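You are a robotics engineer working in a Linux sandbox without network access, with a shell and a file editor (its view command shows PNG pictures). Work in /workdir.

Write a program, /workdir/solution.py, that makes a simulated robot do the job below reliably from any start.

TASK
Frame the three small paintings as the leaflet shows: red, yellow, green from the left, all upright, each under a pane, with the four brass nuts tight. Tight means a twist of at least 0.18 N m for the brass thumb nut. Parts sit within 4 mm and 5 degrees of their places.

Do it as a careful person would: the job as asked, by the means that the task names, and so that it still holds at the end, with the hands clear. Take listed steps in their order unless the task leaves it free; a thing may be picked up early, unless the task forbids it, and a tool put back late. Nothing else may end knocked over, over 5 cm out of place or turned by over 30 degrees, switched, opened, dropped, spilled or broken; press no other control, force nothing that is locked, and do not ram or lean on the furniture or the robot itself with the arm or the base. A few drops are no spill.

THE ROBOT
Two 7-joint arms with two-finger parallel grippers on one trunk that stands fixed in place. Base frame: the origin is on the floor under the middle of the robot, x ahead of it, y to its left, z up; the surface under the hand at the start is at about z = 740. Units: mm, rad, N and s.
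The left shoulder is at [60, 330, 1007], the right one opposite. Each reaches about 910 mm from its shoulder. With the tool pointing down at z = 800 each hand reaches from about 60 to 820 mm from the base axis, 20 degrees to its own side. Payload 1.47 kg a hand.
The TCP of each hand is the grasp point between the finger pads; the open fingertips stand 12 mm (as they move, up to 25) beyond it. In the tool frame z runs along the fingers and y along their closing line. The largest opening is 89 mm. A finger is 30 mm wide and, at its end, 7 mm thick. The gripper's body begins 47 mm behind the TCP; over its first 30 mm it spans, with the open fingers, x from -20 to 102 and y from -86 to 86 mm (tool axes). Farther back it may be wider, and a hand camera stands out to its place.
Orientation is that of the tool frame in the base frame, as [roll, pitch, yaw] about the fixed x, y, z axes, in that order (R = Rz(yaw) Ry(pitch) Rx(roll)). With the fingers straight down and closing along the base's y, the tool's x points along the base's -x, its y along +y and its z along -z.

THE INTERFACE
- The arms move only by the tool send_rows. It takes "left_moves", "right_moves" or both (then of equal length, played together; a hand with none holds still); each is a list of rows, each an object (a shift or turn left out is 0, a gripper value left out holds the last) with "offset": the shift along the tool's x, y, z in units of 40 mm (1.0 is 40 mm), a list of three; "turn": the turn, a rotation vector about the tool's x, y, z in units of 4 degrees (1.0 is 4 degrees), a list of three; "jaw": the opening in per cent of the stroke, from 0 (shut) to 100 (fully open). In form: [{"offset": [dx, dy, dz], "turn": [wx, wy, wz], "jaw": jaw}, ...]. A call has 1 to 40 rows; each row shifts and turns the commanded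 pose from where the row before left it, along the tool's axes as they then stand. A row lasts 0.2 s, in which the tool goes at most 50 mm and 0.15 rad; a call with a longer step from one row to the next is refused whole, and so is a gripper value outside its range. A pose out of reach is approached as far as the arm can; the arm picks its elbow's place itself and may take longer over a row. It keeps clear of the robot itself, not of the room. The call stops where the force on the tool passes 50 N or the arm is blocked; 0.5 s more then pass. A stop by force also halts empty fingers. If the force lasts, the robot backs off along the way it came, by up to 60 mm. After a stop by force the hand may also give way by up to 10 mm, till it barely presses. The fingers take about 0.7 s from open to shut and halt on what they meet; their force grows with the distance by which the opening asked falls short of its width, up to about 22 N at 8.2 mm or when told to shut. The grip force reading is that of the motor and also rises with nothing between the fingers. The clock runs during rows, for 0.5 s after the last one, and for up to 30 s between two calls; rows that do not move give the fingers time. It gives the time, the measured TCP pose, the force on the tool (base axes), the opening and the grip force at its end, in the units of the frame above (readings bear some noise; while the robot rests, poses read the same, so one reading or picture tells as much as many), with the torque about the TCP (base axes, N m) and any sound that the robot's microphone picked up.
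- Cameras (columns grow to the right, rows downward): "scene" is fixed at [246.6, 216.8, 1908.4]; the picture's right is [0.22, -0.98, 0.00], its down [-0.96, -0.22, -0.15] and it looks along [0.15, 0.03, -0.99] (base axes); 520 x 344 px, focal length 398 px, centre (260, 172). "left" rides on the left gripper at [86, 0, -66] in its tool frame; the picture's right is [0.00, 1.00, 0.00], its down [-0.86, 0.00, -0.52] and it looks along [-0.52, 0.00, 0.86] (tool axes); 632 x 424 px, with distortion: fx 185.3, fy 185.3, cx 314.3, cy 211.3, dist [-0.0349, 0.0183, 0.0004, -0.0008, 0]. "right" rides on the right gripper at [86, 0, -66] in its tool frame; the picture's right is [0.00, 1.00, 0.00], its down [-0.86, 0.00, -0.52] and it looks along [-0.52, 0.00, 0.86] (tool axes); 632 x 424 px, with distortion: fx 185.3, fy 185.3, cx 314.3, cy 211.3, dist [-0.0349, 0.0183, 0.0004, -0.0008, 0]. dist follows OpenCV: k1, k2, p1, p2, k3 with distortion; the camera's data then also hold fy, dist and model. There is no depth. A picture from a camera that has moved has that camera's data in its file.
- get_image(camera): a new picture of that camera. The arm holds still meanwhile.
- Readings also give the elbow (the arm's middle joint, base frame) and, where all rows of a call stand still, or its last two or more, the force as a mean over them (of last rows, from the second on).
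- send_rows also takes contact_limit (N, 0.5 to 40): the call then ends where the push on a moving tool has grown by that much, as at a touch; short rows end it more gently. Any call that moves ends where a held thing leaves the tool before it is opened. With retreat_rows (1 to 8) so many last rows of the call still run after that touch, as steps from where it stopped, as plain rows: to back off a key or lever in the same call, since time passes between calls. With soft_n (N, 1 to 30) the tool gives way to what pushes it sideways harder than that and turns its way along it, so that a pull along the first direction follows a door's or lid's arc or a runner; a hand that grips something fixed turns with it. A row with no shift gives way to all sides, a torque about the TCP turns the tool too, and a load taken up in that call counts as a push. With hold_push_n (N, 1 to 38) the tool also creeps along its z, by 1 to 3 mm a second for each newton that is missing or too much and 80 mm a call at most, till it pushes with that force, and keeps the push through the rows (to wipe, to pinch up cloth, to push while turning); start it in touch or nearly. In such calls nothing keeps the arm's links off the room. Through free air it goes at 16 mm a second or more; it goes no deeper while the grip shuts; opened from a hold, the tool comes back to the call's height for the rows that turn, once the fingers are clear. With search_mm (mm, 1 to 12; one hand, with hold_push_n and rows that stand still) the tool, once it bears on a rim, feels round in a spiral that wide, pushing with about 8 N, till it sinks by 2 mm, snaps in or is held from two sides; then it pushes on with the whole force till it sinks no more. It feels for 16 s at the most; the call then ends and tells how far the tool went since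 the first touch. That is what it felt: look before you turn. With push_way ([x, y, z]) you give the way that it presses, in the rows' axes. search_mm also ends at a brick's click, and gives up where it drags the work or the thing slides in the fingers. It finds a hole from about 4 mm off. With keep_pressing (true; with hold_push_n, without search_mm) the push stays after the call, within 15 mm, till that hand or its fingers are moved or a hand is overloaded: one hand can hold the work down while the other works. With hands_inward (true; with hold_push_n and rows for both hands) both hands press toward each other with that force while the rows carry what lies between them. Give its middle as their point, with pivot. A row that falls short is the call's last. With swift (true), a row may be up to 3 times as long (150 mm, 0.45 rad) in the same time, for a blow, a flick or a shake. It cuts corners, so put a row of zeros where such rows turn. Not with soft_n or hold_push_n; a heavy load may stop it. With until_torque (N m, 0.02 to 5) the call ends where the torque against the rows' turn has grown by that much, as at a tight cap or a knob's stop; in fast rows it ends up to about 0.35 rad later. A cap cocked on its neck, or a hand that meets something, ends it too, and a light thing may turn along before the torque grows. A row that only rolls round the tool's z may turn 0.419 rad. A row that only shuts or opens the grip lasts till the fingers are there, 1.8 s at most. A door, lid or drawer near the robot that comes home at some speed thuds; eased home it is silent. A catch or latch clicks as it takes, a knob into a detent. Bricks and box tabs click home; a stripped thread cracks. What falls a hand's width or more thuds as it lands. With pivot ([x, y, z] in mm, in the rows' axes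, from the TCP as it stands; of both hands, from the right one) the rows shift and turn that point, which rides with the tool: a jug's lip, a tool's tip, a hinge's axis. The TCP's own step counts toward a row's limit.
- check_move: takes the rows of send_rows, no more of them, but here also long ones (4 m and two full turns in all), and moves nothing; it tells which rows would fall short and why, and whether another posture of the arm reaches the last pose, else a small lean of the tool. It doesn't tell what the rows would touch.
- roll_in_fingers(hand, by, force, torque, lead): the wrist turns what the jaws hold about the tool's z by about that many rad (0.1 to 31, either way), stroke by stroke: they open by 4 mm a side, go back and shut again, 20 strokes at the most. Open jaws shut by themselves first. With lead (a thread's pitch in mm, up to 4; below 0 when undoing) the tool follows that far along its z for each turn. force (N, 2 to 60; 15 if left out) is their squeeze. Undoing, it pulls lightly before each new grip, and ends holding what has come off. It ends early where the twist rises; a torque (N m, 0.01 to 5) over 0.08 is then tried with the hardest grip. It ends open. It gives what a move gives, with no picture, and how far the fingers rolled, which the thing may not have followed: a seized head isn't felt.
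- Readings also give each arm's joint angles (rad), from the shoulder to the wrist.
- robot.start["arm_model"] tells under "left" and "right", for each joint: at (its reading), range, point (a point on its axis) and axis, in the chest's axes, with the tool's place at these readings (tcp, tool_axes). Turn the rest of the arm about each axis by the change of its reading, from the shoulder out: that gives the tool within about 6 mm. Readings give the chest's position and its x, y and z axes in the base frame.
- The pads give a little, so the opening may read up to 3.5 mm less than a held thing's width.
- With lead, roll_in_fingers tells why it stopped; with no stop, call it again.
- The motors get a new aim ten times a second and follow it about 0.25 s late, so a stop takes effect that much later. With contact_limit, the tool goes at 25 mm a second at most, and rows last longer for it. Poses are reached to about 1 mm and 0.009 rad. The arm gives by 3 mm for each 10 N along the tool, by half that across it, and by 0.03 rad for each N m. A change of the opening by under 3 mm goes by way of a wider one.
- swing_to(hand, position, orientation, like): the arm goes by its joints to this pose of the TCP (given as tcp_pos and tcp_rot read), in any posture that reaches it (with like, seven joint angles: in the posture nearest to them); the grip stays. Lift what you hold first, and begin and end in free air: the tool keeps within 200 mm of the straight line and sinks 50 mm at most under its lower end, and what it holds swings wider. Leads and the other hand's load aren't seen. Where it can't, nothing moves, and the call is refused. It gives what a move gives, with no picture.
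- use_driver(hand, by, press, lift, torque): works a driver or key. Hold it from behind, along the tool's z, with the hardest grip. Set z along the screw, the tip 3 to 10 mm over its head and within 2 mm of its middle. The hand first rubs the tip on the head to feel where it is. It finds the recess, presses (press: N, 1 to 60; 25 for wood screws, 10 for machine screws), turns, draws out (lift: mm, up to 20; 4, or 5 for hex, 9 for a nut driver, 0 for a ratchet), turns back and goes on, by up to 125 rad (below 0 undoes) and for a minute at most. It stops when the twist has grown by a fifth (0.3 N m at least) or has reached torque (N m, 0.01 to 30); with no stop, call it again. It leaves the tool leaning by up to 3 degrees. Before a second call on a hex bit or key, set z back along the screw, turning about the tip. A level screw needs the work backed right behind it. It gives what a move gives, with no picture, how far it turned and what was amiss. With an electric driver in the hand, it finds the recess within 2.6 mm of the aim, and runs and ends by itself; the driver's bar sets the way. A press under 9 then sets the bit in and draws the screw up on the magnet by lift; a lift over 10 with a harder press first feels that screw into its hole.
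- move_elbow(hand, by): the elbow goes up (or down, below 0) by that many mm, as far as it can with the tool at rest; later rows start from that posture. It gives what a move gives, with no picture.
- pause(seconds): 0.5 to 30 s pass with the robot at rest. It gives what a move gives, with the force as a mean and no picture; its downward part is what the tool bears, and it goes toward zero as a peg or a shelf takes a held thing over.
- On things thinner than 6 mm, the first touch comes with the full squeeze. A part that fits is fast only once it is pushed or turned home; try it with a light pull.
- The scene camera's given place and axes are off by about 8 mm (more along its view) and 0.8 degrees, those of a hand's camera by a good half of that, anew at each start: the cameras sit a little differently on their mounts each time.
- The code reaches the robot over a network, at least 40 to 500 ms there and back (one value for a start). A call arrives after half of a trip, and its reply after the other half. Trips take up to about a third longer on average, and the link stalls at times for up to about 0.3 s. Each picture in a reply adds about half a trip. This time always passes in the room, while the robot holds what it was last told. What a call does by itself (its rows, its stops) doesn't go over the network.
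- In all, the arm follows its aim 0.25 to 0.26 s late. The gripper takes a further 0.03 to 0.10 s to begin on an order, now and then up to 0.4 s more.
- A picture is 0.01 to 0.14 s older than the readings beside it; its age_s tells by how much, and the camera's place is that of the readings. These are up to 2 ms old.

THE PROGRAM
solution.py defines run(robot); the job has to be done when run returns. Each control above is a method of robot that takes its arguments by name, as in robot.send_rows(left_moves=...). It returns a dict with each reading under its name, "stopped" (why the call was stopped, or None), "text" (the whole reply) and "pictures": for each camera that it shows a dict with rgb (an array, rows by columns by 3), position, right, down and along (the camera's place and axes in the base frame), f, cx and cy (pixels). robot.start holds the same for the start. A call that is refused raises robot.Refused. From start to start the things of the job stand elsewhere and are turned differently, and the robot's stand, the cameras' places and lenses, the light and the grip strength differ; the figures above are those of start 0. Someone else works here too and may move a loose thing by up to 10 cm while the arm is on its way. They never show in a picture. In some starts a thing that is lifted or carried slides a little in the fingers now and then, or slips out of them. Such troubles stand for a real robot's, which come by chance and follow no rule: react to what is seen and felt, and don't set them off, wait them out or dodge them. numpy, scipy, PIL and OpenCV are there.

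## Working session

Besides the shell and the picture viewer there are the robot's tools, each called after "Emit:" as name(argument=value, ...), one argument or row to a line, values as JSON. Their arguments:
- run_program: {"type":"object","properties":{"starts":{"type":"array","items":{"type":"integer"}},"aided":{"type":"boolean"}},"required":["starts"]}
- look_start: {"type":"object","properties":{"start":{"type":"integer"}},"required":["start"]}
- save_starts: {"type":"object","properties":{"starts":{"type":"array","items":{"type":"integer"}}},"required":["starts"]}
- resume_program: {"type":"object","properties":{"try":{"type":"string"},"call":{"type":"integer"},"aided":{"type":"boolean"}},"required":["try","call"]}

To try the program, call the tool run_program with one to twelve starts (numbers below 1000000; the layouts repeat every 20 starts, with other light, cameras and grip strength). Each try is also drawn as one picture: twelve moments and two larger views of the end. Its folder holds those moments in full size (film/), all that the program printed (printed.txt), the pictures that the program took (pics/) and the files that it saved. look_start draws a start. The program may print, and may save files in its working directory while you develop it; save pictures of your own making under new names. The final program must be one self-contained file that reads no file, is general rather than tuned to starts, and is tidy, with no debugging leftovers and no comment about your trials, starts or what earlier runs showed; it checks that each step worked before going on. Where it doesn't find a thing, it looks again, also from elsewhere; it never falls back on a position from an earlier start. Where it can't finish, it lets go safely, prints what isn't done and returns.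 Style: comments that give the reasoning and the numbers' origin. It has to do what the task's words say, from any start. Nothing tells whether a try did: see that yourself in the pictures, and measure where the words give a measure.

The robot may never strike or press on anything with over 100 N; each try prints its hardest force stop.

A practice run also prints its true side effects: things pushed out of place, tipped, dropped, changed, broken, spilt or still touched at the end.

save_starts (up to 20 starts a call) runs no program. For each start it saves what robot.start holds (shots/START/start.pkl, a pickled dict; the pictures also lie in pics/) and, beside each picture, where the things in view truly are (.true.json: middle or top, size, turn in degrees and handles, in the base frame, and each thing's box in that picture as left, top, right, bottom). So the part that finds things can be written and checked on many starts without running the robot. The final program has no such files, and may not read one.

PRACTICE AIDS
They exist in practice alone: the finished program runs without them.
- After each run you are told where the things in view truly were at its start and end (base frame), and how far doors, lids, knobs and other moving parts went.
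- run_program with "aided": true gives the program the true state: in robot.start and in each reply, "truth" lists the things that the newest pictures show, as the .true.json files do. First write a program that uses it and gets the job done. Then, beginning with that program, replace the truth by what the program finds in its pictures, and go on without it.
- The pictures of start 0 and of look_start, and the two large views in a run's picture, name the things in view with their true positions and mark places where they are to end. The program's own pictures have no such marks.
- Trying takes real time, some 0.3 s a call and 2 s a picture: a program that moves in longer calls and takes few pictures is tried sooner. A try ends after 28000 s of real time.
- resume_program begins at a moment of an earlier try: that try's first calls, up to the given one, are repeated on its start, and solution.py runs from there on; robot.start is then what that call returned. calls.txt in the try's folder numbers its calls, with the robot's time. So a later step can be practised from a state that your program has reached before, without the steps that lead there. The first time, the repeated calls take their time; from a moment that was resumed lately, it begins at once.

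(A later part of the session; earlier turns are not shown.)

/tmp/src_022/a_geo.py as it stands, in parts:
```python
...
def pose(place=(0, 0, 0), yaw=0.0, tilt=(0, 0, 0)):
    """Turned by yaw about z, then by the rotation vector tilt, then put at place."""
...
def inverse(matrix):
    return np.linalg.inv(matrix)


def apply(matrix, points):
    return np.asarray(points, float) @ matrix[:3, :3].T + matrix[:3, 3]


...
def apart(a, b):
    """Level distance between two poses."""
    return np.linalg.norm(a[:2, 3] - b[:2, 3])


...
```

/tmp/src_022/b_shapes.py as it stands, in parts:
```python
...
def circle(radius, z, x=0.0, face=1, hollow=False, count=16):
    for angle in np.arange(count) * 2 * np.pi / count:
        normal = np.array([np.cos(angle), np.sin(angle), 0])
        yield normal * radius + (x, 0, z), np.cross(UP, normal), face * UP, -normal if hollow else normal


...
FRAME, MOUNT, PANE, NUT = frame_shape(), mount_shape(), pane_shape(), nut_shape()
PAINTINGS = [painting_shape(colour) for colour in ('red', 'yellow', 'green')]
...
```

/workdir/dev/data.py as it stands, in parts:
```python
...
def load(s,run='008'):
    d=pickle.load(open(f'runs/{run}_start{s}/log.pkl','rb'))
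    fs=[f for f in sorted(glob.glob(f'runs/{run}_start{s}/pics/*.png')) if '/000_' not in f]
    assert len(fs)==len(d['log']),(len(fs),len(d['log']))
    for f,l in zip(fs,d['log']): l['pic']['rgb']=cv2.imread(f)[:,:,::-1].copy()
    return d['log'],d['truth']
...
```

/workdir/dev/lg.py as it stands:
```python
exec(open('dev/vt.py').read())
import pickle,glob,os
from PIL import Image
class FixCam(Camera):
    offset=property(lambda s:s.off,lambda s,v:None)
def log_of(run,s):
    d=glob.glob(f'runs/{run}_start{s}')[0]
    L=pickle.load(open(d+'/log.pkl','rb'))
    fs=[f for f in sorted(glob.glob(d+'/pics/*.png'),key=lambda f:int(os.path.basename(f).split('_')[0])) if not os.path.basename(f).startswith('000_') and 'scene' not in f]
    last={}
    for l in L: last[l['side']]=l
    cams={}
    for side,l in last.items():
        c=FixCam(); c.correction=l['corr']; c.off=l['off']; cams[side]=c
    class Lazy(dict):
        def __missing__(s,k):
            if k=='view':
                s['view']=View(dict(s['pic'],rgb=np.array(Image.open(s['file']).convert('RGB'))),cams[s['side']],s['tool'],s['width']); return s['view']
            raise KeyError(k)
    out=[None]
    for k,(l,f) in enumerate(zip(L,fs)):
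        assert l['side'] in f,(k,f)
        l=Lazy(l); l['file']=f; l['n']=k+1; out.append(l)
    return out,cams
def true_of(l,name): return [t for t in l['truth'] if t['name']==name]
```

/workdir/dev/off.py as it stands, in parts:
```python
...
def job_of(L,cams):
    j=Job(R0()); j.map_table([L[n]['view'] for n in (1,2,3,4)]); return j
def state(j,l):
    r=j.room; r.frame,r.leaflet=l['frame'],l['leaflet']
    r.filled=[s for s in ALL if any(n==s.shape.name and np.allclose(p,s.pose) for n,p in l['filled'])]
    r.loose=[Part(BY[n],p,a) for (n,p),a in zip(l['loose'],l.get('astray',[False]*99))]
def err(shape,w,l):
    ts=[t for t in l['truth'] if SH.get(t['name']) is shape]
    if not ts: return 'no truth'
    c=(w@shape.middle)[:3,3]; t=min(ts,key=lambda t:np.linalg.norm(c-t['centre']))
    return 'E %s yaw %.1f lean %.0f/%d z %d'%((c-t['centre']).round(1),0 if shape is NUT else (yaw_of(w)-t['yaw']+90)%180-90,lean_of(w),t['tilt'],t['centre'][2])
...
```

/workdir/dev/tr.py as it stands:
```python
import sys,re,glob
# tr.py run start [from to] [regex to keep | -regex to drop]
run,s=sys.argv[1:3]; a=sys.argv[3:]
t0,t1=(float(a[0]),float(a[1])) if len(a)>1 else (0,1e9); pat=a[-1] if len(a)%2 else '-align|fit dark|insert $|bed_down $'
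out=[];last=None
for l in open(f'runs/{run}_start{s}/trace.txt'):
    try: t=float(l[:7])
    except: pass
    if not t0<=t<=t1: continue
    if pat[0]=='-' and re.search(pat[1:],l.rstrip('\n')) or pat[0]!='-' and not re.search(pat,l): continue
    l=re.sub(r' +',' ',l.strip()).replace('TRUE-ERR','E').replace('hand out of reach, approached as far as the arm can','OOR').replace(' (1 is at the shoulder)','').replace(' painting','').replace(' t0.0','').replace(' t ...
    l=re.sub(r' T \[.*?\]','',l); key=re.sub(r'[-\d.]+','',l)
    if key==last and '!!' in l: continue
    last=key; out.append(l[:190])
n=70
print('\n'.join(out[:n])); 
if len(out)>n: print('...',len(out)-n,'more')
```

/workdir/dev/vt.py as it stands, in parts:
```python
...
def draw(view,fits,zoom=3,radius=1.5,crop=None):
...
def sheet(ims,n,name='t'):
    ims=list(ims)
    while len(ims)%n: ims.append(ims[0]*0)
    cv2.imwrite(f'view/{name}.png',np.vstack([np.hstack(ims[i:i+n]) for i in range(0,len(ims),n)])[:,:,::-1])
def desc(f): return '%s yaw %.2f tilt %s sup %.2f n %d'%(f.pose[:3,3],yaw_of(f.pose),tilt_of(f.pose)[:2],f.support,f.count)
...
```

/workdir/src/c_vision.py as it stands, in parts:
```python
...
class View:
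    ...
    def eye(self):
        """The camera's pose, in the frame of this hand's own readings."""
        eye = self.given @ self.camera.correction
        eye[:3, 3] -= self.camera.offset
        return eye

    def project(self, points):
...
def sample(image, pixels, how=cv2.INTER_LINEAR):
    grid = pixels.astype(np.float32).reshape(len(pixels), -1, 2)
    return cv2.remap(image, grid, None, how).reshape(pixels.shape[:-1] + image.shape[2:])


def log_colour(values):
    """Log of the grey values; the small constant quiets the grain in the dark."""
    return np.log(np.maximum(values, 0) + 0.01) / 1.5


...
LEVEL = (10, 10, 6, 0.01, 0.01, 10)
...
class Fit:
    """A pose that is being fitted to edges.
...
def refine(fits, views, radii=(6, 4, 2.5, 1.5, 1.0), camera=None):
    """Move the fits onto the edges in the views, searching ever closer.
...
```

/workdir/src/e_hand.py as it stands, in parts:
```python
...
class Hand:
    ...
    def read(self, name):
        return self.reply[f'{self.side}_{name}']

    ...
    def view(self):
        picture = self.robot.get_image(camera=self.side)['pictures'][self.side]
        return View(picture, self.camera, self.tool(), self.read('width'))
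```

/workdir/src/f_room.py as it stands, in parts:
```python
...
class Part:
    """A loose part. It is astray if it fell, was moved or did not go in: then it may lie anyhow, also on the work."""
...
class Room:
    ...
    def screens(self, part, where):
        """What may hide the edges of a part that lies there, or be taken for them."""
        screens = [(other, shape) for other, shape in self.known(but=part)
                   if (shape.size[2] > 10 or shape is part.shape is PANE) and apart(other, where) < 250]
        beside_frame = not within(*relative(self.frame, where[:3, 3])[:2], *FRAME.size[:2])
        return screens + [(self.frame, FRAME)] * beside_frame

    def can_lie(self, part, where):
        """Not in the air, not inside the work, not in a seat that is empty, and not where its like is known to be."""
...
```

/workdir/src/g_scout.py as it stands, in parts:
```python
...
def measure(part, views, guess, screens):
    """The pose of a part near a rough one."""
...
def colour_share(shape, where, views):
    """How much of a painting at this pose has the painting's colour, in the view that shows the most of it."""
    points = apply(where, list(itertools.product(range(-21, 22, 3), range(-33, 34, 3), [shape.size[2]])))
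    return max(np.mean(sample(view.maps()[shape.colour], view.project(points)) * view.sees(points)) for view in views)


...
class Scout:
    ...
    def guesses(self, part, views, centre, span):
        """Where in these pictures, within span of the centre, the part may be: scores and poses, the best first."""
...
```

```bash
cd /workdir && export OMP_NUM_THREADS=1 OPENBLAS_NUM_THREADS=1 && (timeout 570 python dev/o1.py 022/20 022/21 022/22 022/24 022/28 > /tmp/o1a.txt 2>&1 & timeout 570 python dev/o1.py 022/27 022/33 022/32 018/5 018/8 018/12 > /tmp/o1b.txt 2>&1 & wait); grep -v "share\|None$" /tmp/o1a.txt /tmp/o1b.txt -h | cut -c1-130 | awk '!/^   [0-9.]+ s/' | uniq | head -120
```

```text
022 20 # 46 short frame rail [312.0, -13.0, 753.0] tilt 17 
    guess 0.94 [313. -17.] -> sup 0.84 n 187 merit 0.79 E [-0.3 -0.2 -0.4] yaw -0.0 lean 18/17 z 753
022 21 # 64 long frame rail [521.0, 610.0, 754.0] tilt 12 
    guess 0.90 [534. 613.] -> sup 0.76 n 299 merit 0.73 E [ 0.   0.6 -0.3] yaw 0.1 lean 12/12 z 754
    guess 0.39 [564. 623.] -> sup 0.62 n 245 merit 0.60 E [1.1 0.7 0.2] yaw 0.3 lean 12/12 z 754
    guess 0.32 [586. 606.] -> sup 0.77 n 303 merit 0.74 E [-0.1  0.7 -0.4] yaw 0.1 lean 12/12 z 754
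022 22 # 40 window mount [478.0, 292.0, 772.0] tilt 10 
    guess 0.82 [483. 305.] -> sup 1.00 n 211 merit 0.93 E [ 0.8 -0.8  0. ] yaw 0.7 lean 10/10 z 772
    guess 0.79 [488. 320.] -> sup 1.00 n 211 merit 0.93 E [ 0.8 -0.7 -0. ] yaw 0.7 lean 10/10 z 772
    guess 0.75 [475. 285.] -> sup 1.00 n 212 merit 0.93 E [ 0.8 -0.8  0. ] yaw 0.7 lean 10/10 z 772
022 22 # 54 long frame rail [499.0, 617.0, 753.0] tilt 8 
    guess 0.91 [503. 617.] -> sup 0.83 n 329 merit 0.80 E [-0.1  0.3 -0. ] yaw -0.9 lean 9/8 z 753
    guess 0.32 [501. 599.] -> sup 0.81 n 325 merit 0.78 E [-0.1  0.2  0. ] yaw -0.9 lean 9/8 z 753
    guess 0.27 [516. 629.] -> sup 0.78 n 310 merit 0.76 E [0.7 0.1 0.4] yaw -0.8 lean 8/8 z 753
022 24 # 28 acrylic pane [542.0, 53.0, 757.0] tilt 21 
    guess 0.33 [541.  81.] -> sup 0.64 n 60 merit 0.55 E [-0.6 28.9 16.1] yaw 9.2 lean 7/21 z 757
    guess 0.32 [529. 120.] -> sup 0.57 n 55 merit 0.49 E [-13.4  69.7   8.6] yaw 7.9 lean 9/21 z 757
    guess 0.00 [525.  70.] -> sup 0.99 n 102 merit 0.86 E [-0.   0.  -0.2] yaw -1.0 lean 21/21 z 757
022 24 # 56 short frame rail [348.0, 46.0, 776.0] tilt 0 on frame
    guess 0.90 [346.  55.] -> sup 0.77 n 134 merit 0.71 E [-0.3  0.1 -0.3] yaw 0.5 lean 1/0 z 776
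    guess 0.43 [343.  33.] -> sup 0.77 n 134 merit 0.71 E [-0.3  0.1 -0.3] yaw 0.5 lean 1/0 z 776
022 24 # 70 brass thumb nut [325.0, -375.0, 750.0] tilt 23 
    guess 1.26 [ 326. -374.] -> sup 0.84 n 87 merit 0.74 E [ 0.1 -0.2 -0.3] yaw 0.0 lean 23/23 z 750
    guess 1.14 [ 306. -310.] -> sup 0.80 n 77 merit 0.69 E [0.  0.3 0.2] yaw 0.0 lean 0/0 z 747
022 24 # 77 brass thumb nut [325.0, -375.0, 750.0] tilt 23 
    guess 1.04 [ 411. -279.] -> sup 0.85 n 81 merit 0.74 E [-0.5  0.  -0.6] yaw 0.0 lean 0/0 z 753
    guess 1.03 [ 331. -373.] -> sup 0.88 n 58 merit 0.72 E [ 0.6 -0.4 -0.3] yaw 0.0 lean 24/23 z 750
    guess 0.90 [ 346. -367.] -> sup 0.84 n 54 merit 0.68 E [ 0.7 -0.4 -0.3] yaw 0.0 lean 24/23 z 750
022 24 # 84 brass thumb nut [324.0, -374.0, 751.0] tilt 41 
    guess 1.22 [ 326. -376.] -> sup 0.84 n 84 merit 0.73 E [-0.1  0.8  0.5] yaw 0.0 lean 41/41 z 751
    guess 0.63 [ 335. -391.] -> sup 0.80 n 81 merit 0.70 E [-0.1  0.7  0.5] yaw 0.0 lean 41/41 z 751
022 28 # 16 red painting [372.0, 170.0, 760.0] tilt 25 
    guess 0.53 [370. 171.] -> sup 1.00 n 144 merit 0.91 E [ 0.4 -0.1  0. ] yaw 0.4 lean 26/25 z 760
    guess 0.00 [364. 167.] -> sup 1.00 n 144 merit 0.91 E [ 0.3 -0.1  0. ] yaw 0.4 lean 26/25 z 760
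022 28 # 24 yellow painting [379.0, 127.0, 759.0] tilt 24 
    guess 0.49 [382. 125.] -> sup 1.00 n 144 merit 0.91 E [ 0.6 -0.3 -0.4] yaw -0.3 lean 25/24 z 759
    guess 0.00 [370. 125.] -> sup 1.00 n 144 merit 0.91 E [ 0.6 -0.3 -0.4] yaw -0.3 lean 25/24 z 759
022 28 # 31 green painting [557.0, 109.0, 760.0] tilt 27 
    guess 0.69 [557. 111.] -> sup 1.00 n 144 merit 0.91 E [ 0.1  0.2 -0.1] yaw 0.4 lean 27/27 z 760
    guess 0.00 [553. 122.] -> sup 1.00 n 144 merit 0.91 E [ 0.2  0.2 -0.1] yaw 0.4 lean 27/27 z 760
022 28 # 45 acrylic pane [543.0, 107.0, 759.0] tilt 27 
    guess 0.41 [540. 111.] -> sup 1.00 n 129 merit 0.90 E [-0.6  0.2  0.2] yaw -0.1 lean 28/27 z 759
    guess 0.00 [540. 118.] -> sup 1.00 n 129 merit 0.90 E [-0.6  0.2  0.2] yaw -0.1 lean 28/27 z 759
022 28 # 52 acrylic pane [505.0, 89.0, 754.0] tilt 29 
    guess 0.38 [506.  88.] -> sup 0.99 n 101 merit 0.86 E [ 0.  -0.5  0.2] yaw 0.6 lean 29/29 z 754
    guess 0.00 [494.  94.] -> sup 0.99 n 101 merit 0.86 E [ 0.  -0.5  0.2] yaw 0.6 lean 29/29 z 754
022 27 # 34 acrylic pane [595.0, -125.0, 758.0] tilt 23 
    guess 0.44 [ 592. -123.] -> sup 0.97 n 102 merit 0.85 E [ 0.  -0.2 -0.6] yaw 0.1 lean 23/23 z 758
    guess 0.00 [ 582. -123.] -> sup 0.97 n 102 merit 0.85 E [ 0.  -0.2 -0.6] yaw 0.1 lean 23/23 z 758
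022 27 # 52 short frame rail [354.0, -147.0, 752.0] tilt 28 
    guess 0.90 [ 354. -150.] -> sup 0.87 n 197 merit 0.81 E [ 0.3 -0.4 -0.3] yaw -0.3 lean 29/28 z 752
022 33 # 13 short frame rail [466.0, -54.0, 757.0] tilt 9 
    guess 0.82 [478. -61.] -> sup 0.94 n 139 merit 0.85 E [-0.6  0.3 -0.4] yaw -0.2 lean 8/9 z 757
    guess 0.81 [495. -66.] -> sup 0.94 n 139 merit 0.85 E [-0.5  0.3 -0.3] yaw -0.2 lean 8/9 z 757
022 33 # 80 brass thumb nut [421.0, -275.0, 750.0] tilt 23 
    guess 1.26 [ 422. -274.] -> sup 0.84 n 81 merit 0.72 E [-0.  -0.3  0. ] yaw 0.0 lean 24/23 z 750
    guess 0.70 [ 432. -259.] -> sup 0.55 n 46 merit 0.46 E [1.5 1.6 2.8] yaw 0.0 lean 103/23 z 750
022 32 # 23 yellow painting [502.0, 91.0, 772.0] tilt 43 
022 32 # 53 green painting [480.0, 266.0, 760.0] tilt 26 
    guess 0.49 [481. 265.] -> sup 0.97 n 139 merit 0.87 E [-0.1 -0.2  0.1] yaw 0.5 lean 27/26 z 760
    guess 0.00 [473. 267.] -> sup 0.97 n 139 merit 0.87 E [-0.1 -0.2  0.1] yaw 0.5 lean 27/26 z 760
022 32 # 60 acrylic pane [662.0, 213.0, 760.0] tilt 27 
    guess 0.40 [659. 212.] -> sup 0.98 n 89 merit 0.84 E [-0.8  0.1  0.2] yaw -0.2 lean 27/27 z 760
    guess 0.00 [648. 209.] -> sup 0.98 n 88 merit 0.84 E [-0.8  0.1  0.3] yaw -0.2 lean 27/27 z 760
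022 32 # 70 acrylic pane [593.0, 75.0, 761.0] tilt 20 
    guess 0.44 [590.  86.] -> sup 0.84 n 108 merit 0.75 E [-0.5  0.   0.7] yaw 0.7 lean 20/20 z 761
    guess 0.37 [602.  74.] -> sup 0.88 n 115 merit 0.79 E [-0.5  0.   0.7] yaw 0.7 lean 20/20 z 761
    guess 0.00 [596.  86.] -> sup 0.84 n 109 merit 0.75 E [-0.5  0.   0.7] yaw 0.7 lean 20/20 z 761
022 32 # 77 acrylic pane [595.0, 58.0, 752.0] tilt 6 
    guess 0.47 [595.  59.] -> sup 0.96 n 54 merit 0.76 E [3.2 1.9 0.6] yaw 0.2 lean 11/6 z 752
    guess 0.00 [593.  80.] -> sup 0.85 n 67 merit 0.71 E [-0.8  0.6  0.4] yaw -0.1 lean 8/6 z 752
022 32 # 80 acrylic pane [576.0, 48.0, 751.0] tilt 5 
    guess 0.46 [576.  51.] -> sup 0.78 n 49 merit 0.63 E [-0.3  1.3  0.7] yaw -0.5 lean 6/5 z 751
    guess 0.00 [581.  65.] -> sup 0.72 n 49 merit 0.59 E [-0.3  1.3  0.7] yaw -0.4 lean 5/5 z 751
018 5 # 58 long frame rail [577.0, 600.0, 756.0] tilt 14 
    guess 0.93 [579. 599.] -> sup 0.78 n 307 merit 0.75 E [-0.5 -0.1 -1. ] yaw 0.3 lean 13/14 z 756
    guess 0.42 [612. 587.] -> sup 0.61 n 205 merit 0.58 E [ 42.1 -13.5   1.4] yaw 0.4 lean 13/14 z 756
    guess 0.34 [589. 584.] -> sup 0.77 n 303 merit 0.74 E [ 0.1 -0.3 -0.7] yaw 0.3 lean 13/14 z 756
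018 5 # 78 brass thumb nut [578.0, 12.0, 747.0] tilt 180 
    guess 0.93 [581.  11.] -> sup 0.55 n 50 merit 0.47 E [-0.1  0.2 -0.7] yaw 0.0 lean 0/180 z 747
018 5 # 80 brass thumb nut [578.0, 12.0, 747.0] tilt 180 
    guess 0.00 [579.  21.] -> sup 0.55 n 47 merit 0.47 E [0.6 2.2 0.4] yaw 0.0 lean 25/180 z 747
018 8 # 24 green painting [496.0, 77.0, 761.0] tilt 12 
    guess 0.73 [497.  75.] -> sup 1.00 n 144 merit 0.91 E [ 0.5 -0.5 -0.1] yaw 0.5 lean 12/12 z 761
018 8 # 40 acrylic pane [617.0, 216.0, 764.0] tilt 5 on frame
    guess 0.69 [614. 218.] -> sup 0.76 n 90 merit 0.67 E [-0.3 -0.9  0.9] yaw 0.3 lean 6/5 z 764
018 8 # 55 acrylic pane [616.0, 216.0, 764.0] tilt 6 on frame
018 8 # 55 window mount [534.0, 193.0, 769.0] tilt 1 on frame
    guess 0.94 [535. 195.] -> sup 0.96 n 356 merit 0.92 E [ 0.1  0.2 -0.2] yaw 0.1 lean 1/1 z 769
018 8 # 63 window mount [534.0, 194.0, 769.0] tilt 1 on frame
    guess 0.95 [535. 194.] -> sup 0.96 n 352 merit 0.92 E [ 0.   0.1 -0.4] yaw -0.0 lean 1/1 z 769
018 8 # 67 window mount [533.0, 193.0, 769.0] tilt 1 on frame
    guess 0.95 [532. 193.] -> sup 0.96 n 342 merit 0.92 E [ 0.5  0.2 -0.2] yaw -0.0 lean 1/1 z 769
018 8 # 87 window mount [535.0, 193.0, 769.0] tilt 1 on frame
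    guess 0.95 [534. 193.] -> sup 0.93 n 325 merit 0.90 E [-0.1 -0.1 -0. ] yaw 0.0 lean 1/1 z 769
018 12 # 32 yellow painting [533.0, 177.0, 768.0] tilt 0 on frame
018 12 # 32 green painting [540.0, 146.0, 773.0] tilt 10 on frame
    guess 0.72 [540. 146.] -> sup 1.00 n 144 merit 0.91 E [ 0.1  0.2 -1.1] yaw 0.2 lean 11/10 z 773
```

```bash
cd /workdir && export OMP_NUM_THREADS=1 OPENBLAS_NUM_THREADS=1 && cat > /tmp/q.py <<'EOF'
exec(open('dev/off.py').read())
for run,s,n,sh,at in (('022',32,23,PAINTINGS[1],(502,91)),('018',12,32,PAINTINGS[1],(533,177)),('018',5,78,NUT,(578,12)),('018',5,80,NUT,(578,12))):
    L,cams=log_of(run,s); j=job_of(L,cams); state(j,L[n]); r=j.room; near=pose((*at,748))
    r.loose=[p for p in r.loose if p.shape is not sh or apart(p.pose,near)>60]
    part=Part(sh,near,True); V=[L[n]['view'],L[n+1]['view']]
    print(run,s,n,L[n]['stack'],[(t['centre'],t['tilt']) for k in (n,n+1) for t in L[k]['truth'] if SH.get(t['name']) is sh and abs(t['centre'][0]-at[0])<60])
    for sc,g in j.guesses(part,V,near[:3,3],sh.size.max()/2+130)[:2]:
        for scr in (r.screens(part,g),[x for x in r.screens(part,g) if x[1] is not FRAME]):
            f=measure(part,V,g,scr); print('  %.2f'%sc,len(scr),desc(f),err(sh,f.pose,L[n]),r.can_lie(part,f.pose), colour_share(sh,f.pose,V) if sh is not NUT else '')
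    if sh is NUT: sheet([draw(v,[f],6,crop=(500,400)) for v in V],2,'n%d'%n)
EOF
python /tmp/q.py; python dev/tr.py 022 32 215 300 | cut -c1-160 | head -30
```

```text
022 32 23 ['fill', 'inspect'] [([502.0, 91.0, 772.0], 43), ([502.0, 91.0, 772.0], 43)]
  0.37 2 [495.6   72.42 747.87] yaw 1.90 tilt [ -6.03 -14.83] sup 0.42 n 51 E [ -7.2 -18.3 -21.2] yaw 88.9 lean 16/43 z 772 True 0.6086038
  0.37 1 [495.36  72.25 747.45] yaw 2.28 tilt [ -6.24 -14.8 ] sup 0.43 n 62 E [ -7.4 -18.4 -21.7] yaw 89.3 lean 16/43 z 772 True 0.6087601
  0.35 2 [510.21  77.82 751.15] yaw 24.39 tilt [-15.58 -54.42] sup 0.52 n 29 E [  5.8 -12.5 -19.2] yaw -68.6 lean 57/43 z 772 False 0.5358552
  0.35 1 [510.38  78.06 751.46] yaw 24.25 tilt [-15.93 -54.49] sup 0.50 n 36 E [  6.  -12.2 -18.9] yaw -68.8 lean 57/43 z 772 False 0.53456926
018 12 32 ['fill', 'inspect'] [([533.0, 177.0, 768.0], 0), ([533.0, 177.0, 768.0], 0)]
  0.46 1 [530.74 188.62 770.57] yaw -90.20 tilt [61.54  9.19] sup 0.56 n 40 E [-1.9  9.   4. ] yaw -9.2 lean 62/0 z 768 True 0.5918691
  0.46 1 [530.74 188.62 770.57] yaw -90.20 tilt [61.54  9.19] sup 0.56 n 40 E [-1.9  9.   4. ] yaw -9.2 lean 62/0 z 768 True 0.5918691
  0.36 1 [534.2  195.45 782.22] yaw -86.17 tilt [20.77  2.42] sup 0.42 n 59 E [ 1.3 17.4 17. ] yaw -5.2 lean 21/0 z 768 True 0.4826153
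  0.36 1 [534.2  195.45 782.22] yaw -86.17 tilt [20.77  2.42] sup 0.42 n 59 E [ 1.3 17.4 17. ] yaw -5.2 lean 21/0 z 768 True 0.4826153
018 5 78 ['fill', 'inspect'] [([578.0, 12.0, 747.0], 180), ([578.0, 12.0, 747.0], 180)]
  0.93 8 [577.99  12.14 739.85] yaw 5.51 tilt [ 0. -0.] sup 0.55 n 52 E [-0.   0.1 -0.2] yaw 0.0 lean 0/180 z 747 True 
  0.93 7 [577.99  12.14 739.85] yaw 5.51 tilt [ 0. -0.] sup 0.55 n 52 E [-0.   0.1 -0.2] yaw 0.0 lean 0/180 z 747 True 
  0.38 8 [578.69  11.67 756.44] yaw 10.05 tilt [35.31 70.79] sup 0.45 n 42 E [ 6.8 -3.4 10.8] yaw 0.0 lean 79/180 z 747 True 
  0.38 7 [578.68  11.58 756.41] yaw 10.30 tilt [34.81 70.71] sup 0.46 n 44 E [ 6.8 -3.5 10.8] yaw 0.0 lean 79/180 z 747 True 
018 5 80 ['fill', 'inspect'] [([578.0, 12.0, 747.0], 180), ([578.0, 12.0, 747.0], 180)]
  1.06 7 [578.92   7.28 739.19] yaw -1.23 tilt [-23.68  -4.35] sup 0.62 n 64 E [ 0.4 -1.9 -1.4] yaw 0.0 lean 24/180 z 747 False 
  1.06 6 [578.81   7.7  738.88] yaw -1.24 tilt [-21.48  -3.29] sup 0.63 n 63 E [ 0.4 -1.7 -1.6] yaw 0.0 lean 22/180 z 747 False 
  0.75 7 [577.82  12.23 741.99] yaw -1.09 tilt [0. 0.] sup 0.55 n 53 E [-0.2  0.2  2. ] yaw 0.0 lean 0/180 z 747 True 
  0.75 6 [577.83  12.24 741.95] yaw -1.50 tilt [0. 0.] sup 0.54 n 52 E [-0.2  0.2  1.9] yaw 0.0 lean 0/180 z 747 True 
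216.3 measure* # [23, 24] (495.5 72.4 747.6 y2.3 t16.4) sup 0.44 n 63 E [ -7.3 -18.3 -21.6] yaw 89.3 tilt 43
216.3 measure* # [23, 24] (508.2 70.2 744.8 y9.6 t51.2) sup 0.32 n 42 E [ 3.8 -20.5 -25.3] yaw 96.6 tilt 43
216.3 measure* # [23, 24] (500.0 84.1 735.1 y-70.0 t51.6) sup 0.33 n 45 E [ -4.3 -7.6 -35. ] yaw 17.0 tilt 43
216.3 inspect -> NOT FOUND
216.3 search yellow
226.4 inspect left yellow (493.3 91.8 748.0 y-50.2)
231.2 measure* # [26, 27] (497.9 93.9 758.4 y-43.3 t59.0) sup 0.41 n 14 E [ -6. 1. -12.1] yaw 43.7 tilt 43
231.2 measure* # [26, 27] (496.7 92.8 756.2 y-45.0 t57.2) sup 0.29 n 10 E [ -7.1 0. -14.1] yaw 42.0 tilt 43
231.2 inspect -> NOT FOUND
246.5 untwist right [-0.19, -0.456, -0.457, 2.389, -0.211, 1.175, -0.518]
251.6 untwist right [0.089, 0.677, 0.557, 1.379, -0.367, 1.189, 0.686]
260.6 untwist left [0.159, -0.565, -0.737, 2.384, -0.393, 1.223, -0.351]
271.4 untwist right [0.122, -0.546, -0.71, 2.381, -0.37, 1.216, -0.377]
278.9 untwist right [-0.225, -0.351, 0.497, 2.545, 0.213, 0.918, 0.117]
291.8 untwist right [-0.086, -0.469, -0.536, 2.381, -0.255, 1.183, -0.475]
```

View /workdir/view/n78.png

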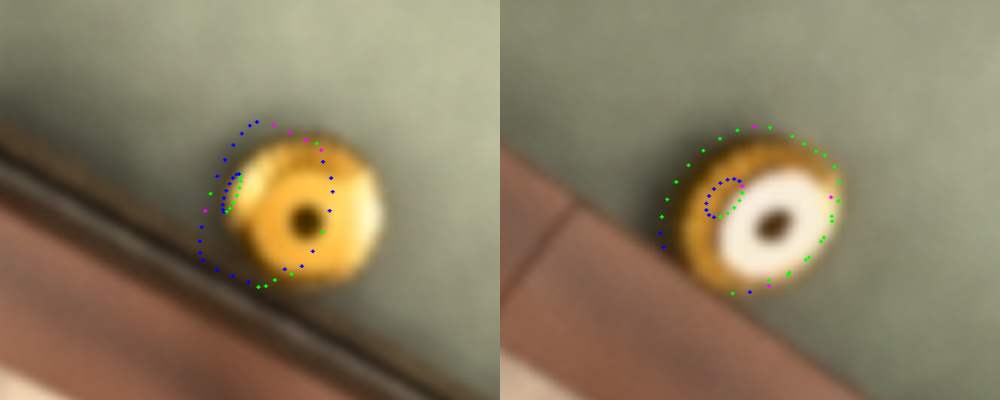

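```bash
cd /workdir && cat dev/n3.py | head -40; ls -t dev | head -12
```

```text
exec(open('dev/lg.py').read())
def ring(w,V):
    a=np.arange(36)*np.pi/18; rs=np.arange(5,12.1,.5); out=[]
    for v in V:
        P=apply(w,np.stack([np.outer(np.cos(a),rs),np.outer(np.sin(a),rs),np.full((36,len(rs)),14.)],-1))
        c=log_colour(sample(v.image,v.project(P),cv2.INTER_CUBIC))[...,:2].mean(2); out.append(c)
    return np.vstack(out),rs
R={0:[],180:[]}
for s in (5,10,19,3,9,17,18,6,11,14):
  L,cams=log_of('018',s); n=50
  while n<len(L)-1:
    a,b=L[n],L[n+1]
    if a['stack'][-1]==b['stack'][-1]=='inspect' and sum(x=='long rail' for x,_ in a['filled'])==2:
      n+=1; V=[a['view'],b['view']]
      for t in true_of(a,'brass thumb nut'):
        if t['centre'][2]>770 or max(np.linalg.norm(np.array(t['centre'])-v.eye()[:3,3]) for v in V)>190 or not all(v.sees(np.array([t['centre']]))[0] for v in V): continue
        w=pose(t['centre'])@pose((0,0,-7))
        f=refine([Fit(NUT.edges[2:],w,(2,2,.01,.01,.01,.01))],V,(2.5,1.5,1))
        c,rs=ring(f.pose,V); g=c[:,:-4]-c[:,4:]
        R[180 if t['tilt']>90 else 0].append(np.r_[np.median(g,0)])
    n+=1
print(rs[2:-2])
for k,r in R.items():
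    r=np.array(r); print(k,len(r)); print(np.percentile(r,[0,5,50,95,100],axis=0))
p2.py
off.py
p1.py
torture.py
hook.py
build.py
o3.py
o2.py
o1.py
lg.py
mock.py
n3.py
```

```bash
cd /workdir && export OMP_NUM_THREADS=1 OPENBLAS_NUM_THREADS=1 && cat > /tmp/q.py <<'EOF'
exec(open('dev/off.py').read())
def stat(where,views):
    rings = apply(where, [[s[0] for s in circle(radius, 0, count=36)] for radius in np.arange(7, 11.1, 0.5)])
    light = np.hstack([log_colour(sample(view.image, view.project(rings)))[..., :2].mean(2) for view in views])
    return np.percentile(abs(light[4:] + light[:-4] - 2 * light[2:-2]).max(0), [30,50,70,90])
ims=[]
for run,s,n,sh,at in (('018',5,78,NUT,(578,12)),('018',5,80,NUT,(578,12))):
    L,cams=log_of(run,s); j=job_of(L,cams); state(j,L[n]); r=j.room; near=pose((*at,740))
    r.loose=[p for p in r.loose if p.shape is not sh or apart(p.pose,near)>60]
    part=Part(sh,near,True); V=[L[n]['view'],L[n+1]['view']]; scr=r.screens(part,near)
    print([np.linalg.norm(v.eye()[:3,3]-near[:3,3]) for v in V])
    up=refine([Fit(NUT.edges,near,LEVEL,scr)],V); print('up',desc(up),up.seen)
    turned=up.pose@NUT.middle@pose(tilt=(180,0,0))@inverse(NUT.middle)
    f=refine([Fit(NUT.edges,turned,LEVEL,scr)],V); print('back',desc(f),f.seen,stat(f.pose,V),[stat(f.pose,[v]) for v in V])
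    ims+=[draw(v,[f],8,crop=(400,320)) for v in V]
sheet(ims,2)
EOF
python /tmp/q.py
```

```text
[np.float64(211.36501636649393), np.float64(238.7362883848688)]
up [577.97  12.02 739.74] yaw -8.96 tilt [ 0. -0.] sup 0.52 n 49 95.0
back [578.24  11.22 754.22] yaw 58.09 tilt [162.07  78.31] sup 0.62 n 62 100.0 [0.07 0.09 0.11 0.16] [array([0.05, 0.08, 0.1 , 0.14]), array([0.08, 0.09, 0.12, 0.18])]
[np.float64(219.53912951476667), np.float64(218.66181472827654)]
up [577.87  12.37 740.4 ] yaw 2.76 tilt [0. 0.] sup 0.51 n 49 96.0
back [577.95  11.99 753.69] yaw -34.92 tilt [172.77 -50.52] sup 0.62 n 57 92.0 [0.07 0.09 0.11 0.14] [array([0.08, 0.1 , 0.11, 0.15]), array([0.07, 0.08, 0.11, 0.14])]
```

View /workdir/view/t.png

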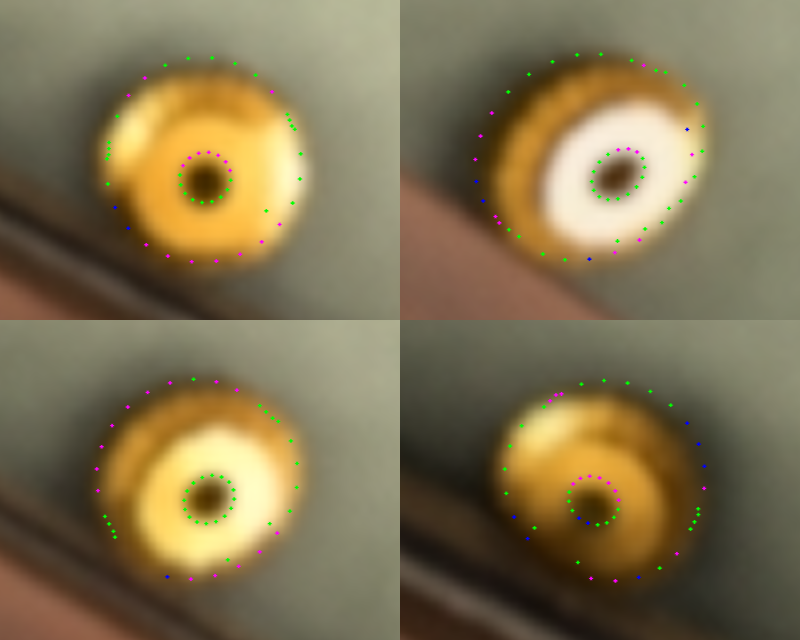

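```bash
cd /workdir && export OMP_NUM_THREADS=1 OPENBLAS_NUM_THREADS=1 && cat > dev/n4.py <<'EOF'
exec(open('dev/off.py').read())
# ring profiles for nuts that lie level (either way up), as the program would fit them
out=[]
for d in sorted(glob.glob('runs/019_*')+glob.glob('runs/022_*')+glob.glob('runs/018_start5')):
    run,s=d[5:].split('_start')
    if not os.path.exists(d+'/log.pkl'): continue
    L,cams=log_of(run,s); n=10
    while n<len(L)-1:
        a,b=L[n],L[n+1]
        if a['stack'] and b['stack'] and a['stack'][-1]==b['stack'][-1]=='inspect' and a['side']==b['side']:
            mid=(a['tool'][:3,3]+b['tool'][:3,3])/2
            for t in true_of(a,'brass thumb nut'):
                if np.linalg.norm(mid[:2]-t['centre'][:2])>62 or 8<t['tilt']<172 or t['centre'][2]>780: continue
                V=[a['view'],b['view']]; w=pose(t['centre'])@pose((0,0,-7))
                up=refine([Fit(NUT.edges,w,LEVEL)],V); turned=up.pose@NUT.middle@pose(tilt=(180,0,0))@inverse(NUT.middle)
                f=refine([Fit(NUT.edges,turned,LEVEL)],V)
                rings=apply(f.pose,[[q[0] for q in circle(r,0,count=36)] for r in np.arange(5,12.6,.5)])
                prof=[[log_colour(sample(cv2.GaussianBlur(v.image,(0,0),g) if g else v.image,v.project(rings))) for v in V] for g in (0,.7)]
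                out.append((run,s,n,t['tilt'],np.mean([np.linalg.norm(v.eye()[:3,3]-t['centre']) for v in V]),up.support,f.support,np.array(prof)))
            a.pop('view',0); b.pop('view',0); n+=1
        n+=1
pickle.dump(out,open('/tmp/rings.pkl','wb')); print(len(out),sum(o[3]>90 for o in out))
EOF
timeout 560 python dev/n4.py
```

```text
131 18
```

```bash
cd /workdir && cat > /tmp/q.py <<'EOF'
import pickle,numpy as np
np.set_printoptions(precision=2,suppress=True,linewidth=200)
O=pickle.load(open('/tmp/rings.pkl','rb')); rs=np.arange(5,12.6,.5)
for o in O:
    if o[3]>90: print(o[:4],'%.0f %.2f %.2f'%o[4:7])
def st(p,lo,hi,k,ch,pc):
    l=np.hstack([(x[...,:2].mean(2) if ch=='rg' else x[...,2] if ch=='b' else x.mean(2)) for x in p]); i=np.where((rs>=lo)&(rs<=hi))[0]
    return np.percentile(abs(l[i+k]+l[i-k]-2*l[i]).max(0),pc)
def st2(p,lo,hi,pc):
    l=np.hstack([x[...,:2].mean(2) for x in p]); i=np.where((rs>=lo)&(rs<=hi))[0]
    return np.percentile(l[i].max(0)-l[i].min(0),pc)
V={}
for lo,hi,k in ((8,10,2),(8,9.5,2),(8,9.5,3),(8,9,3),(7.5,9,2),(8,9,4),(7.5,8.5,3),(7.5,8.5,4)):
    for pc in (50,70,85): V[lo,hi,k,pc]=lambda p,a=(lo,hi,k,'rg',pc):st(p,*a)
for lo,hi in ((7,10),(7,10.5),(7.5,10.5),(8,10),(7,11)):
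    for pc in (30,50,70): V['rng',lo,hi,pc]=lambda p,a=(lo,hi,pc):st2(p,*a)
for k,f in V.items():
    u=np.array([[f(o[7][g]) for g in (0,1)] for o in O if o[3]<90]); b=np.array([[f(o[7][g]) for g in (0,1)] for o in O if o[3]>90 and o[4]<190]); far=np.array([f(o[7][0]) for o in O if o[3]>90 and o[4]>=190])
    print(k,'up 95%%/max',np.percentile(u,95,0),u.max(0),'back min',b.min(0),'far',far.min().round(2),'ratio %.2f'%(b.min()/u.max()))
EOF
python /tmp/q.py
```

```text
('018', '5', 80, 180) 213 0.51 0.61
('018', '5', 109, 180) 167 0.52 0.58
('018', '5', 129, 180) 168 0.50 0.53
('018', '5', 131, 180) 162 0.33 0.39
('018', '5', 134, 180) 165 0.45 0.52
('018', '5', 136, 180) 162 0.26 0.40
('018', '5', 139, 180) 165 0.57 0.60
('018', '5', 141, 180) 162 0.30 0.34
('018', '5', 144, 180) 166 0.53 0.52
('018', '5', 146, 180) 161 0.32 0.40
('018', '5', 149, 180) 164 0.51 0.62
('019', '15', 18, 180) 160 0.55 0.86
('019', '15', 21, 180) 161 0.67 0.80
('019', '2', 31, 180) 154 0.59 0.75
('019', '2', 34, 180) 156 0.58 0.69
('019', '2', 37, 180) 156 0.61 0.75
('019', '2', 40, 180) 156 0.60 0.74
('019', '6', 29, 180) 153 0.57 0.84
(8, 10, 2, 50) up 95%%/max [0.06 0.04] [0.08 0.06] back min [0.05 0.04] far 0.09 ratio 0.44
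(8, 10, 2, 70) up 95%%/max [0.11 0.08] [0.33 0.17] back min [0.12 0.09] far 0.11 ratio 0.29
(8, 10, 2, 85) up 95%%/max [0.18 0.12] [0.66 0.3 ] back min [0.25 0.16] far 0.14 ratio 0.25
(8, 9.5, 2, 50) up 95%%/max [0.05 0.04] [0.06 0.05] back min [0.05 0.03] far 0.09 ratio 0.54
(8, 9.5, 2, 70) up 95%%/max [0.09 0.06] [0.33 0.17] back min [0.11 0.09] far 0.11 ratio 0.28
(8, 9.5, 2, 85) up 95%%/max [0.17 0.1 ] [0.66 0.3 ] back min [0.22 0.15] far 0.13 ratio 0.23
(8, 9.5, 3, 50) up 95%%/max [0.09 0.08] [0.13 0.11] back min [0.09 0.06] far 0.18 ratio 0.49
(8, 9.5, 3, 70) up 95%%/max [0.17 0.12] [0.51 0.33] back min [0.24 0.19] far 0.21 ratio 0.37
(8, 9.5, 3, 85) up 95%%/max [0.31 0.19] [0.99 0.52] back min [0.39 0.29] far 0.23 ratio 0.29
(8, 9, 3, 50) up 95%%/max [0.08 0.06] [0.12 0.09] back min [0.09 0.06] far 0.17 ratio 0.52
(8, 9, 3, 70) up 95%%/max [0.14 0.11] [0.51 0.29] back min [0.23 0.18] far 0.19 ratio 0.35
(8, 9, 3, 85) up 95%%/max [0.25 0.17] [0.95 0.48] back min [0.37 0.27] far 0.23 ratio 0.29
(7.5, 9, 2, 50) up 95%%/max [0.05 0.04] [0.07 0.05] back min [0.04 0.03] far 0.09 ratio 0.51
(7.5, 9, 2, 70) up 95%%/max [0.09 0.07] [0.33 0.15] back min [0.11 0.09] far 0.1 ratio 0.26
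(7.5, 9, 2, 85) up 95%%/max [0.15 0.1 ] [0.65 0.34] back min [0.2  0.15] far 0.12 ratio 0.22
(8, 9, 4, 50) up 95%%/max [0.14 0.11] [0.2  0.16] back min [0.11 0.09] far 0.26 ratio 0.45
(8, 9, 4, 70) up 95%%/max [0.23 0.19] [0.7  0.46] back min [0.3  0.25] far 0.29 ratio 0.35
(8, 9, 4, 85) up 95%%/max [0.41 0.3 ] [1.19 0.71] back min [0.51 0.41] far 0.35 ratio 0.34
(7.5, 8.5, 3, 50) up 95%%/max [0.08 0.07] [0.11 0.1 ] back min [0.08 0.06] far 0.17 ratio 0.55
(7.5, 8.5, 3, 70) up 95%%/max [0.16 0.12] [0.49 0.27] back min [0.19 0.14] far 0.2 ratio 0.30
(7.5, 8.5, 3, 85) up 95%%/max [0.27 0.19] [0.95 0.53] back min [0.28 0.24] far 0.23 ratio 0.25
(7.5, 8.5, 4, 50) up 95%%/max [0.13 0.12] [0.22 0.18] back min [0.11 0.09] far 0.26 ratio 0.40
(7.5, 8.5, 4, 70) up 95%%/max [0.27 0.21] [0.72 0.4 ] back min [0.27 0.22] far 0.3 ratio 0.31
(7.5, 8.5, 4, 85) up 95%%/max [0.45 0.33] [1.26 0.74] back min [0.41 0.34] far 0.36 ratio 0.27
('rng', 7, 10, 30) up 95%%/max [0.05 0.05] [0.07 0.08] back min [0.07 0.07] far 0.29 ratio 0.83
('rng', 7, 10, 50) up 95%%/max [0.09 0.09] [0.15 0.15] back min [0.13 0.09] far 0.37 ratio 0.61
('rng', 7, 10, 70) up 95%%/max [0.16 0.16] [0.49 0.53] back min [0.2  0.18] far 0.46 ratio 0.33
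('rng', 7, 10.5, 30) up 95%%/max [0.06 0.07] [0.09 0.1 ] back min [0.1  0.09] far 0.36 ratio 0.89
('rng', 7, 10.5, 50) up 95%%/max [0.11 0.11] [0.17 0.18] back min [0.15 0.13] far 0.44 ratio 0.71
('rng', 7, 10.5, 70) up 95%%/max [0.21 0.2 ] [0.64 0.64] back min [0.29 0.24] far 0.54 ratio 0.38
('rng', 7.5, 10.5, 30) up 95%%/max [0.06 0.06] [0.08 0.08] back min [0.09 0.08] far 0.35 ratio 0.98
('rng', 7.5, 10.5, 50) up 95%%/max [0.1 0.1] [0.17 0.16] back min [0.14 0.13] far 0.43 ratio 0.75
('rng', 7.5, 10.5, 70) up 95%%/max [0.19 0.18] [0.63 0.64] back min [0.29 0.23] far 0.51 ratio 0.36
('rng', 8, 10, 30) up 95%%/max [0.03 0.03] [0.05 0.05] back min [0.06 0.06] far 0.24 ratio 1.10
('rng', 8, 10, 50) up 95%%/max [0.06 0.06] [0.11 0.1 ] back min [0.11 0.08] far 0.31 ratio 0.71
('rng', 8, 10, 70) up 95%%/max [0.11 0.11] [0.47 0.4 ] back min [0.2  0.16] far 0.38 ratio 0.34
('rng', 7, 11, 30) up 95%%/max [0.09 0.09] [0.12 0.12] back min [0.11 0.11] far 0.4 ratio 0.90
('rng', 7, 11, 50) up 95%%/max [0.14 0.14] [0.22 0.21] back min [0.2  0.18] far 0.53 ratio 0.82
('rng', 7, 11, 70) up 95%%/max [0.26 0.24] [0.74 0.74] back min [0.31 0.27] far 0.6 ratio 0.36
```

```bash
cd /workdir && cat >> /tmp/q.py <<'EOF'
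print()
rows=[(o[0],o[1],o[2],o[3],o[4],o[5],o[6],V[8,10,2,70](o[7][0]),V[8,9.5,3,70](o[7][0]),V[8,9.5,3,50](o[7][0]),V['rng',7.5,10.5,30](o[7][0]),V['rng',7.5,10.5,50](o[7][0])) for o in O]
for r in sorted([r for r in rows if r[3]<90],key=lambda r:-r[7])[:14]+[r for r in rows if r[3]>90]: print(*r[:4],'%.0f  sup %.2f %.2f | %.2f %.2f %.2f | %.2f %.2f'%r[4:])
u=np.array([r[5:7] for r in rows if r[3]<90]); print(np.percentile(u[:,0],[0,2,5,25,50]),np.percentile(u[:,1]-u[:,0],[0,5,50,95,100]))
EOF
python /tmp/q.py | tail -34
```

```text
022 36 17 0 217  sup 0.84 0.63 | 0.33 0.51 0.13 | 0.08 0.17
022 35 21 0 216  sup 0.85 0.63 | 0.20 0.47 0.08 | 0.06 0.09
022 22 17 0 220  sup 0.87 0.63 | 0.14 0.17 0.09 | 0.05 0.09
019 14 13 0 203  sup 0.90 0.62 | 0.13 0.22 0.12 | 0.03 0.05
019 2 48 0 157  sup 0.71 0.60 | 0.11 0.11 0.08 | 0.06 0.09
022 36 64 0 179  sup 0.80 0.50 | 0.11 0.16 0.09 | 0.05 0.10
022 36 68 0 185  sup 0.85 0.55 | 0.11 0.16 0.07 | 0.04 0.08
022 36 61 0 194  sup 0.85 0.58 | 0.11 0.17 0.11 | 0.04 0.10
022 33 72 0 157  sup 0.88 0.58 | 0.11 0.12 0.07 | 0.04 0.06
019 7 20 0 207  sup 0.83 0.72 | 0.11 0.17 0.08 | 0.05 0.09
019 6 62 0 181  sup 0.88 0.61 | 0.10 0.15 0.09 | 0.05 0.08
019 6 54 0 180  sup 0.90 0.60 | 0.10 0.15 0.08 | 0.04 0.11
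019 8 16 0 165  sup 0.89 0.62 | 0.10 0.12 0.07 | 0.05 0.08
019 6 52 0 181  sup 0.87 0.61 | 0.10 0.14 0.09 | 0.03 0.09
018 5 80 180 213  sup 0.51 0.61 | 0.11 0.21 0.18 | 0.35 0.43
018 5 109 180 167  sup 0.52 0.58 | 0.20 0.33 0.24 | 0.37 0.51
018 5 129 180 168  sup 0.50 0.53 | 0.22 0.35 0.28 | 0.45 0.54
018 5 131 180 162  sup 0.33 0.39 | 0.12 0.24 0.10 | 0.09 0.22
018 5 134 180 165  sup 0.45 0.52 | 0.24 0.37 0.30 | 0.42 0.55
018 5 136 180 162  sup 0.26 0.40 | 0.16 0.28 0.09 | 0.09 0.19
018 5 139 180 165  sup 0.57 0.60 | 0.22 0.34 0.26 | 0.40 0.51
018 5 141 180 162  sup 0.30 0.34 | 0.20 0.35 0.09 | 0.11 0.24
018 5 144 180 166  sup 0.53 0.52 | 0.20 0.34 0.27 | 0.38 0.52
018 5 146 180 161  sup 0.32 0.40 | 0.24 0.37 0.14 | 0.16 0.26
018 5 149 180 164  sup 0.51 0.62 | 0.23 0.39 0.28 | 0.43 0.56
019 15 18 180 160  sup 0.55 0.86 | 0.23 0.34 0.24 | 0.10 0.14
019 15 21 180 161  sup 0.67 0.80 | 0.28 0.39 0.28 | 0.22 0.33
019 2 31 180 154  sup 0.59 0.75 | 0.55 0.69 0.41 | 0.26 0.37
019 2 34 180 156  sup 0.58 0.69 | 0.54 0.68 0.44 | 0.13 0.39
019 2 37 180 156  sup 0.61 0.75 | 0.48 0.65 0.40 | 0.18 0.30
019 2 40 180 156  sup 0.60 0.74 | 0.50 0.70 0.40 | 0.22 0.31
019 6 29 180 153  sup 0.57 0.84 | 0.40 0.48 0.32 | 0.25 0.38
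[0.56 0.6  0.64 0.76 0.8 ] [-0.45 -0.37 -0.25 -0.13 -0.1 ]
```

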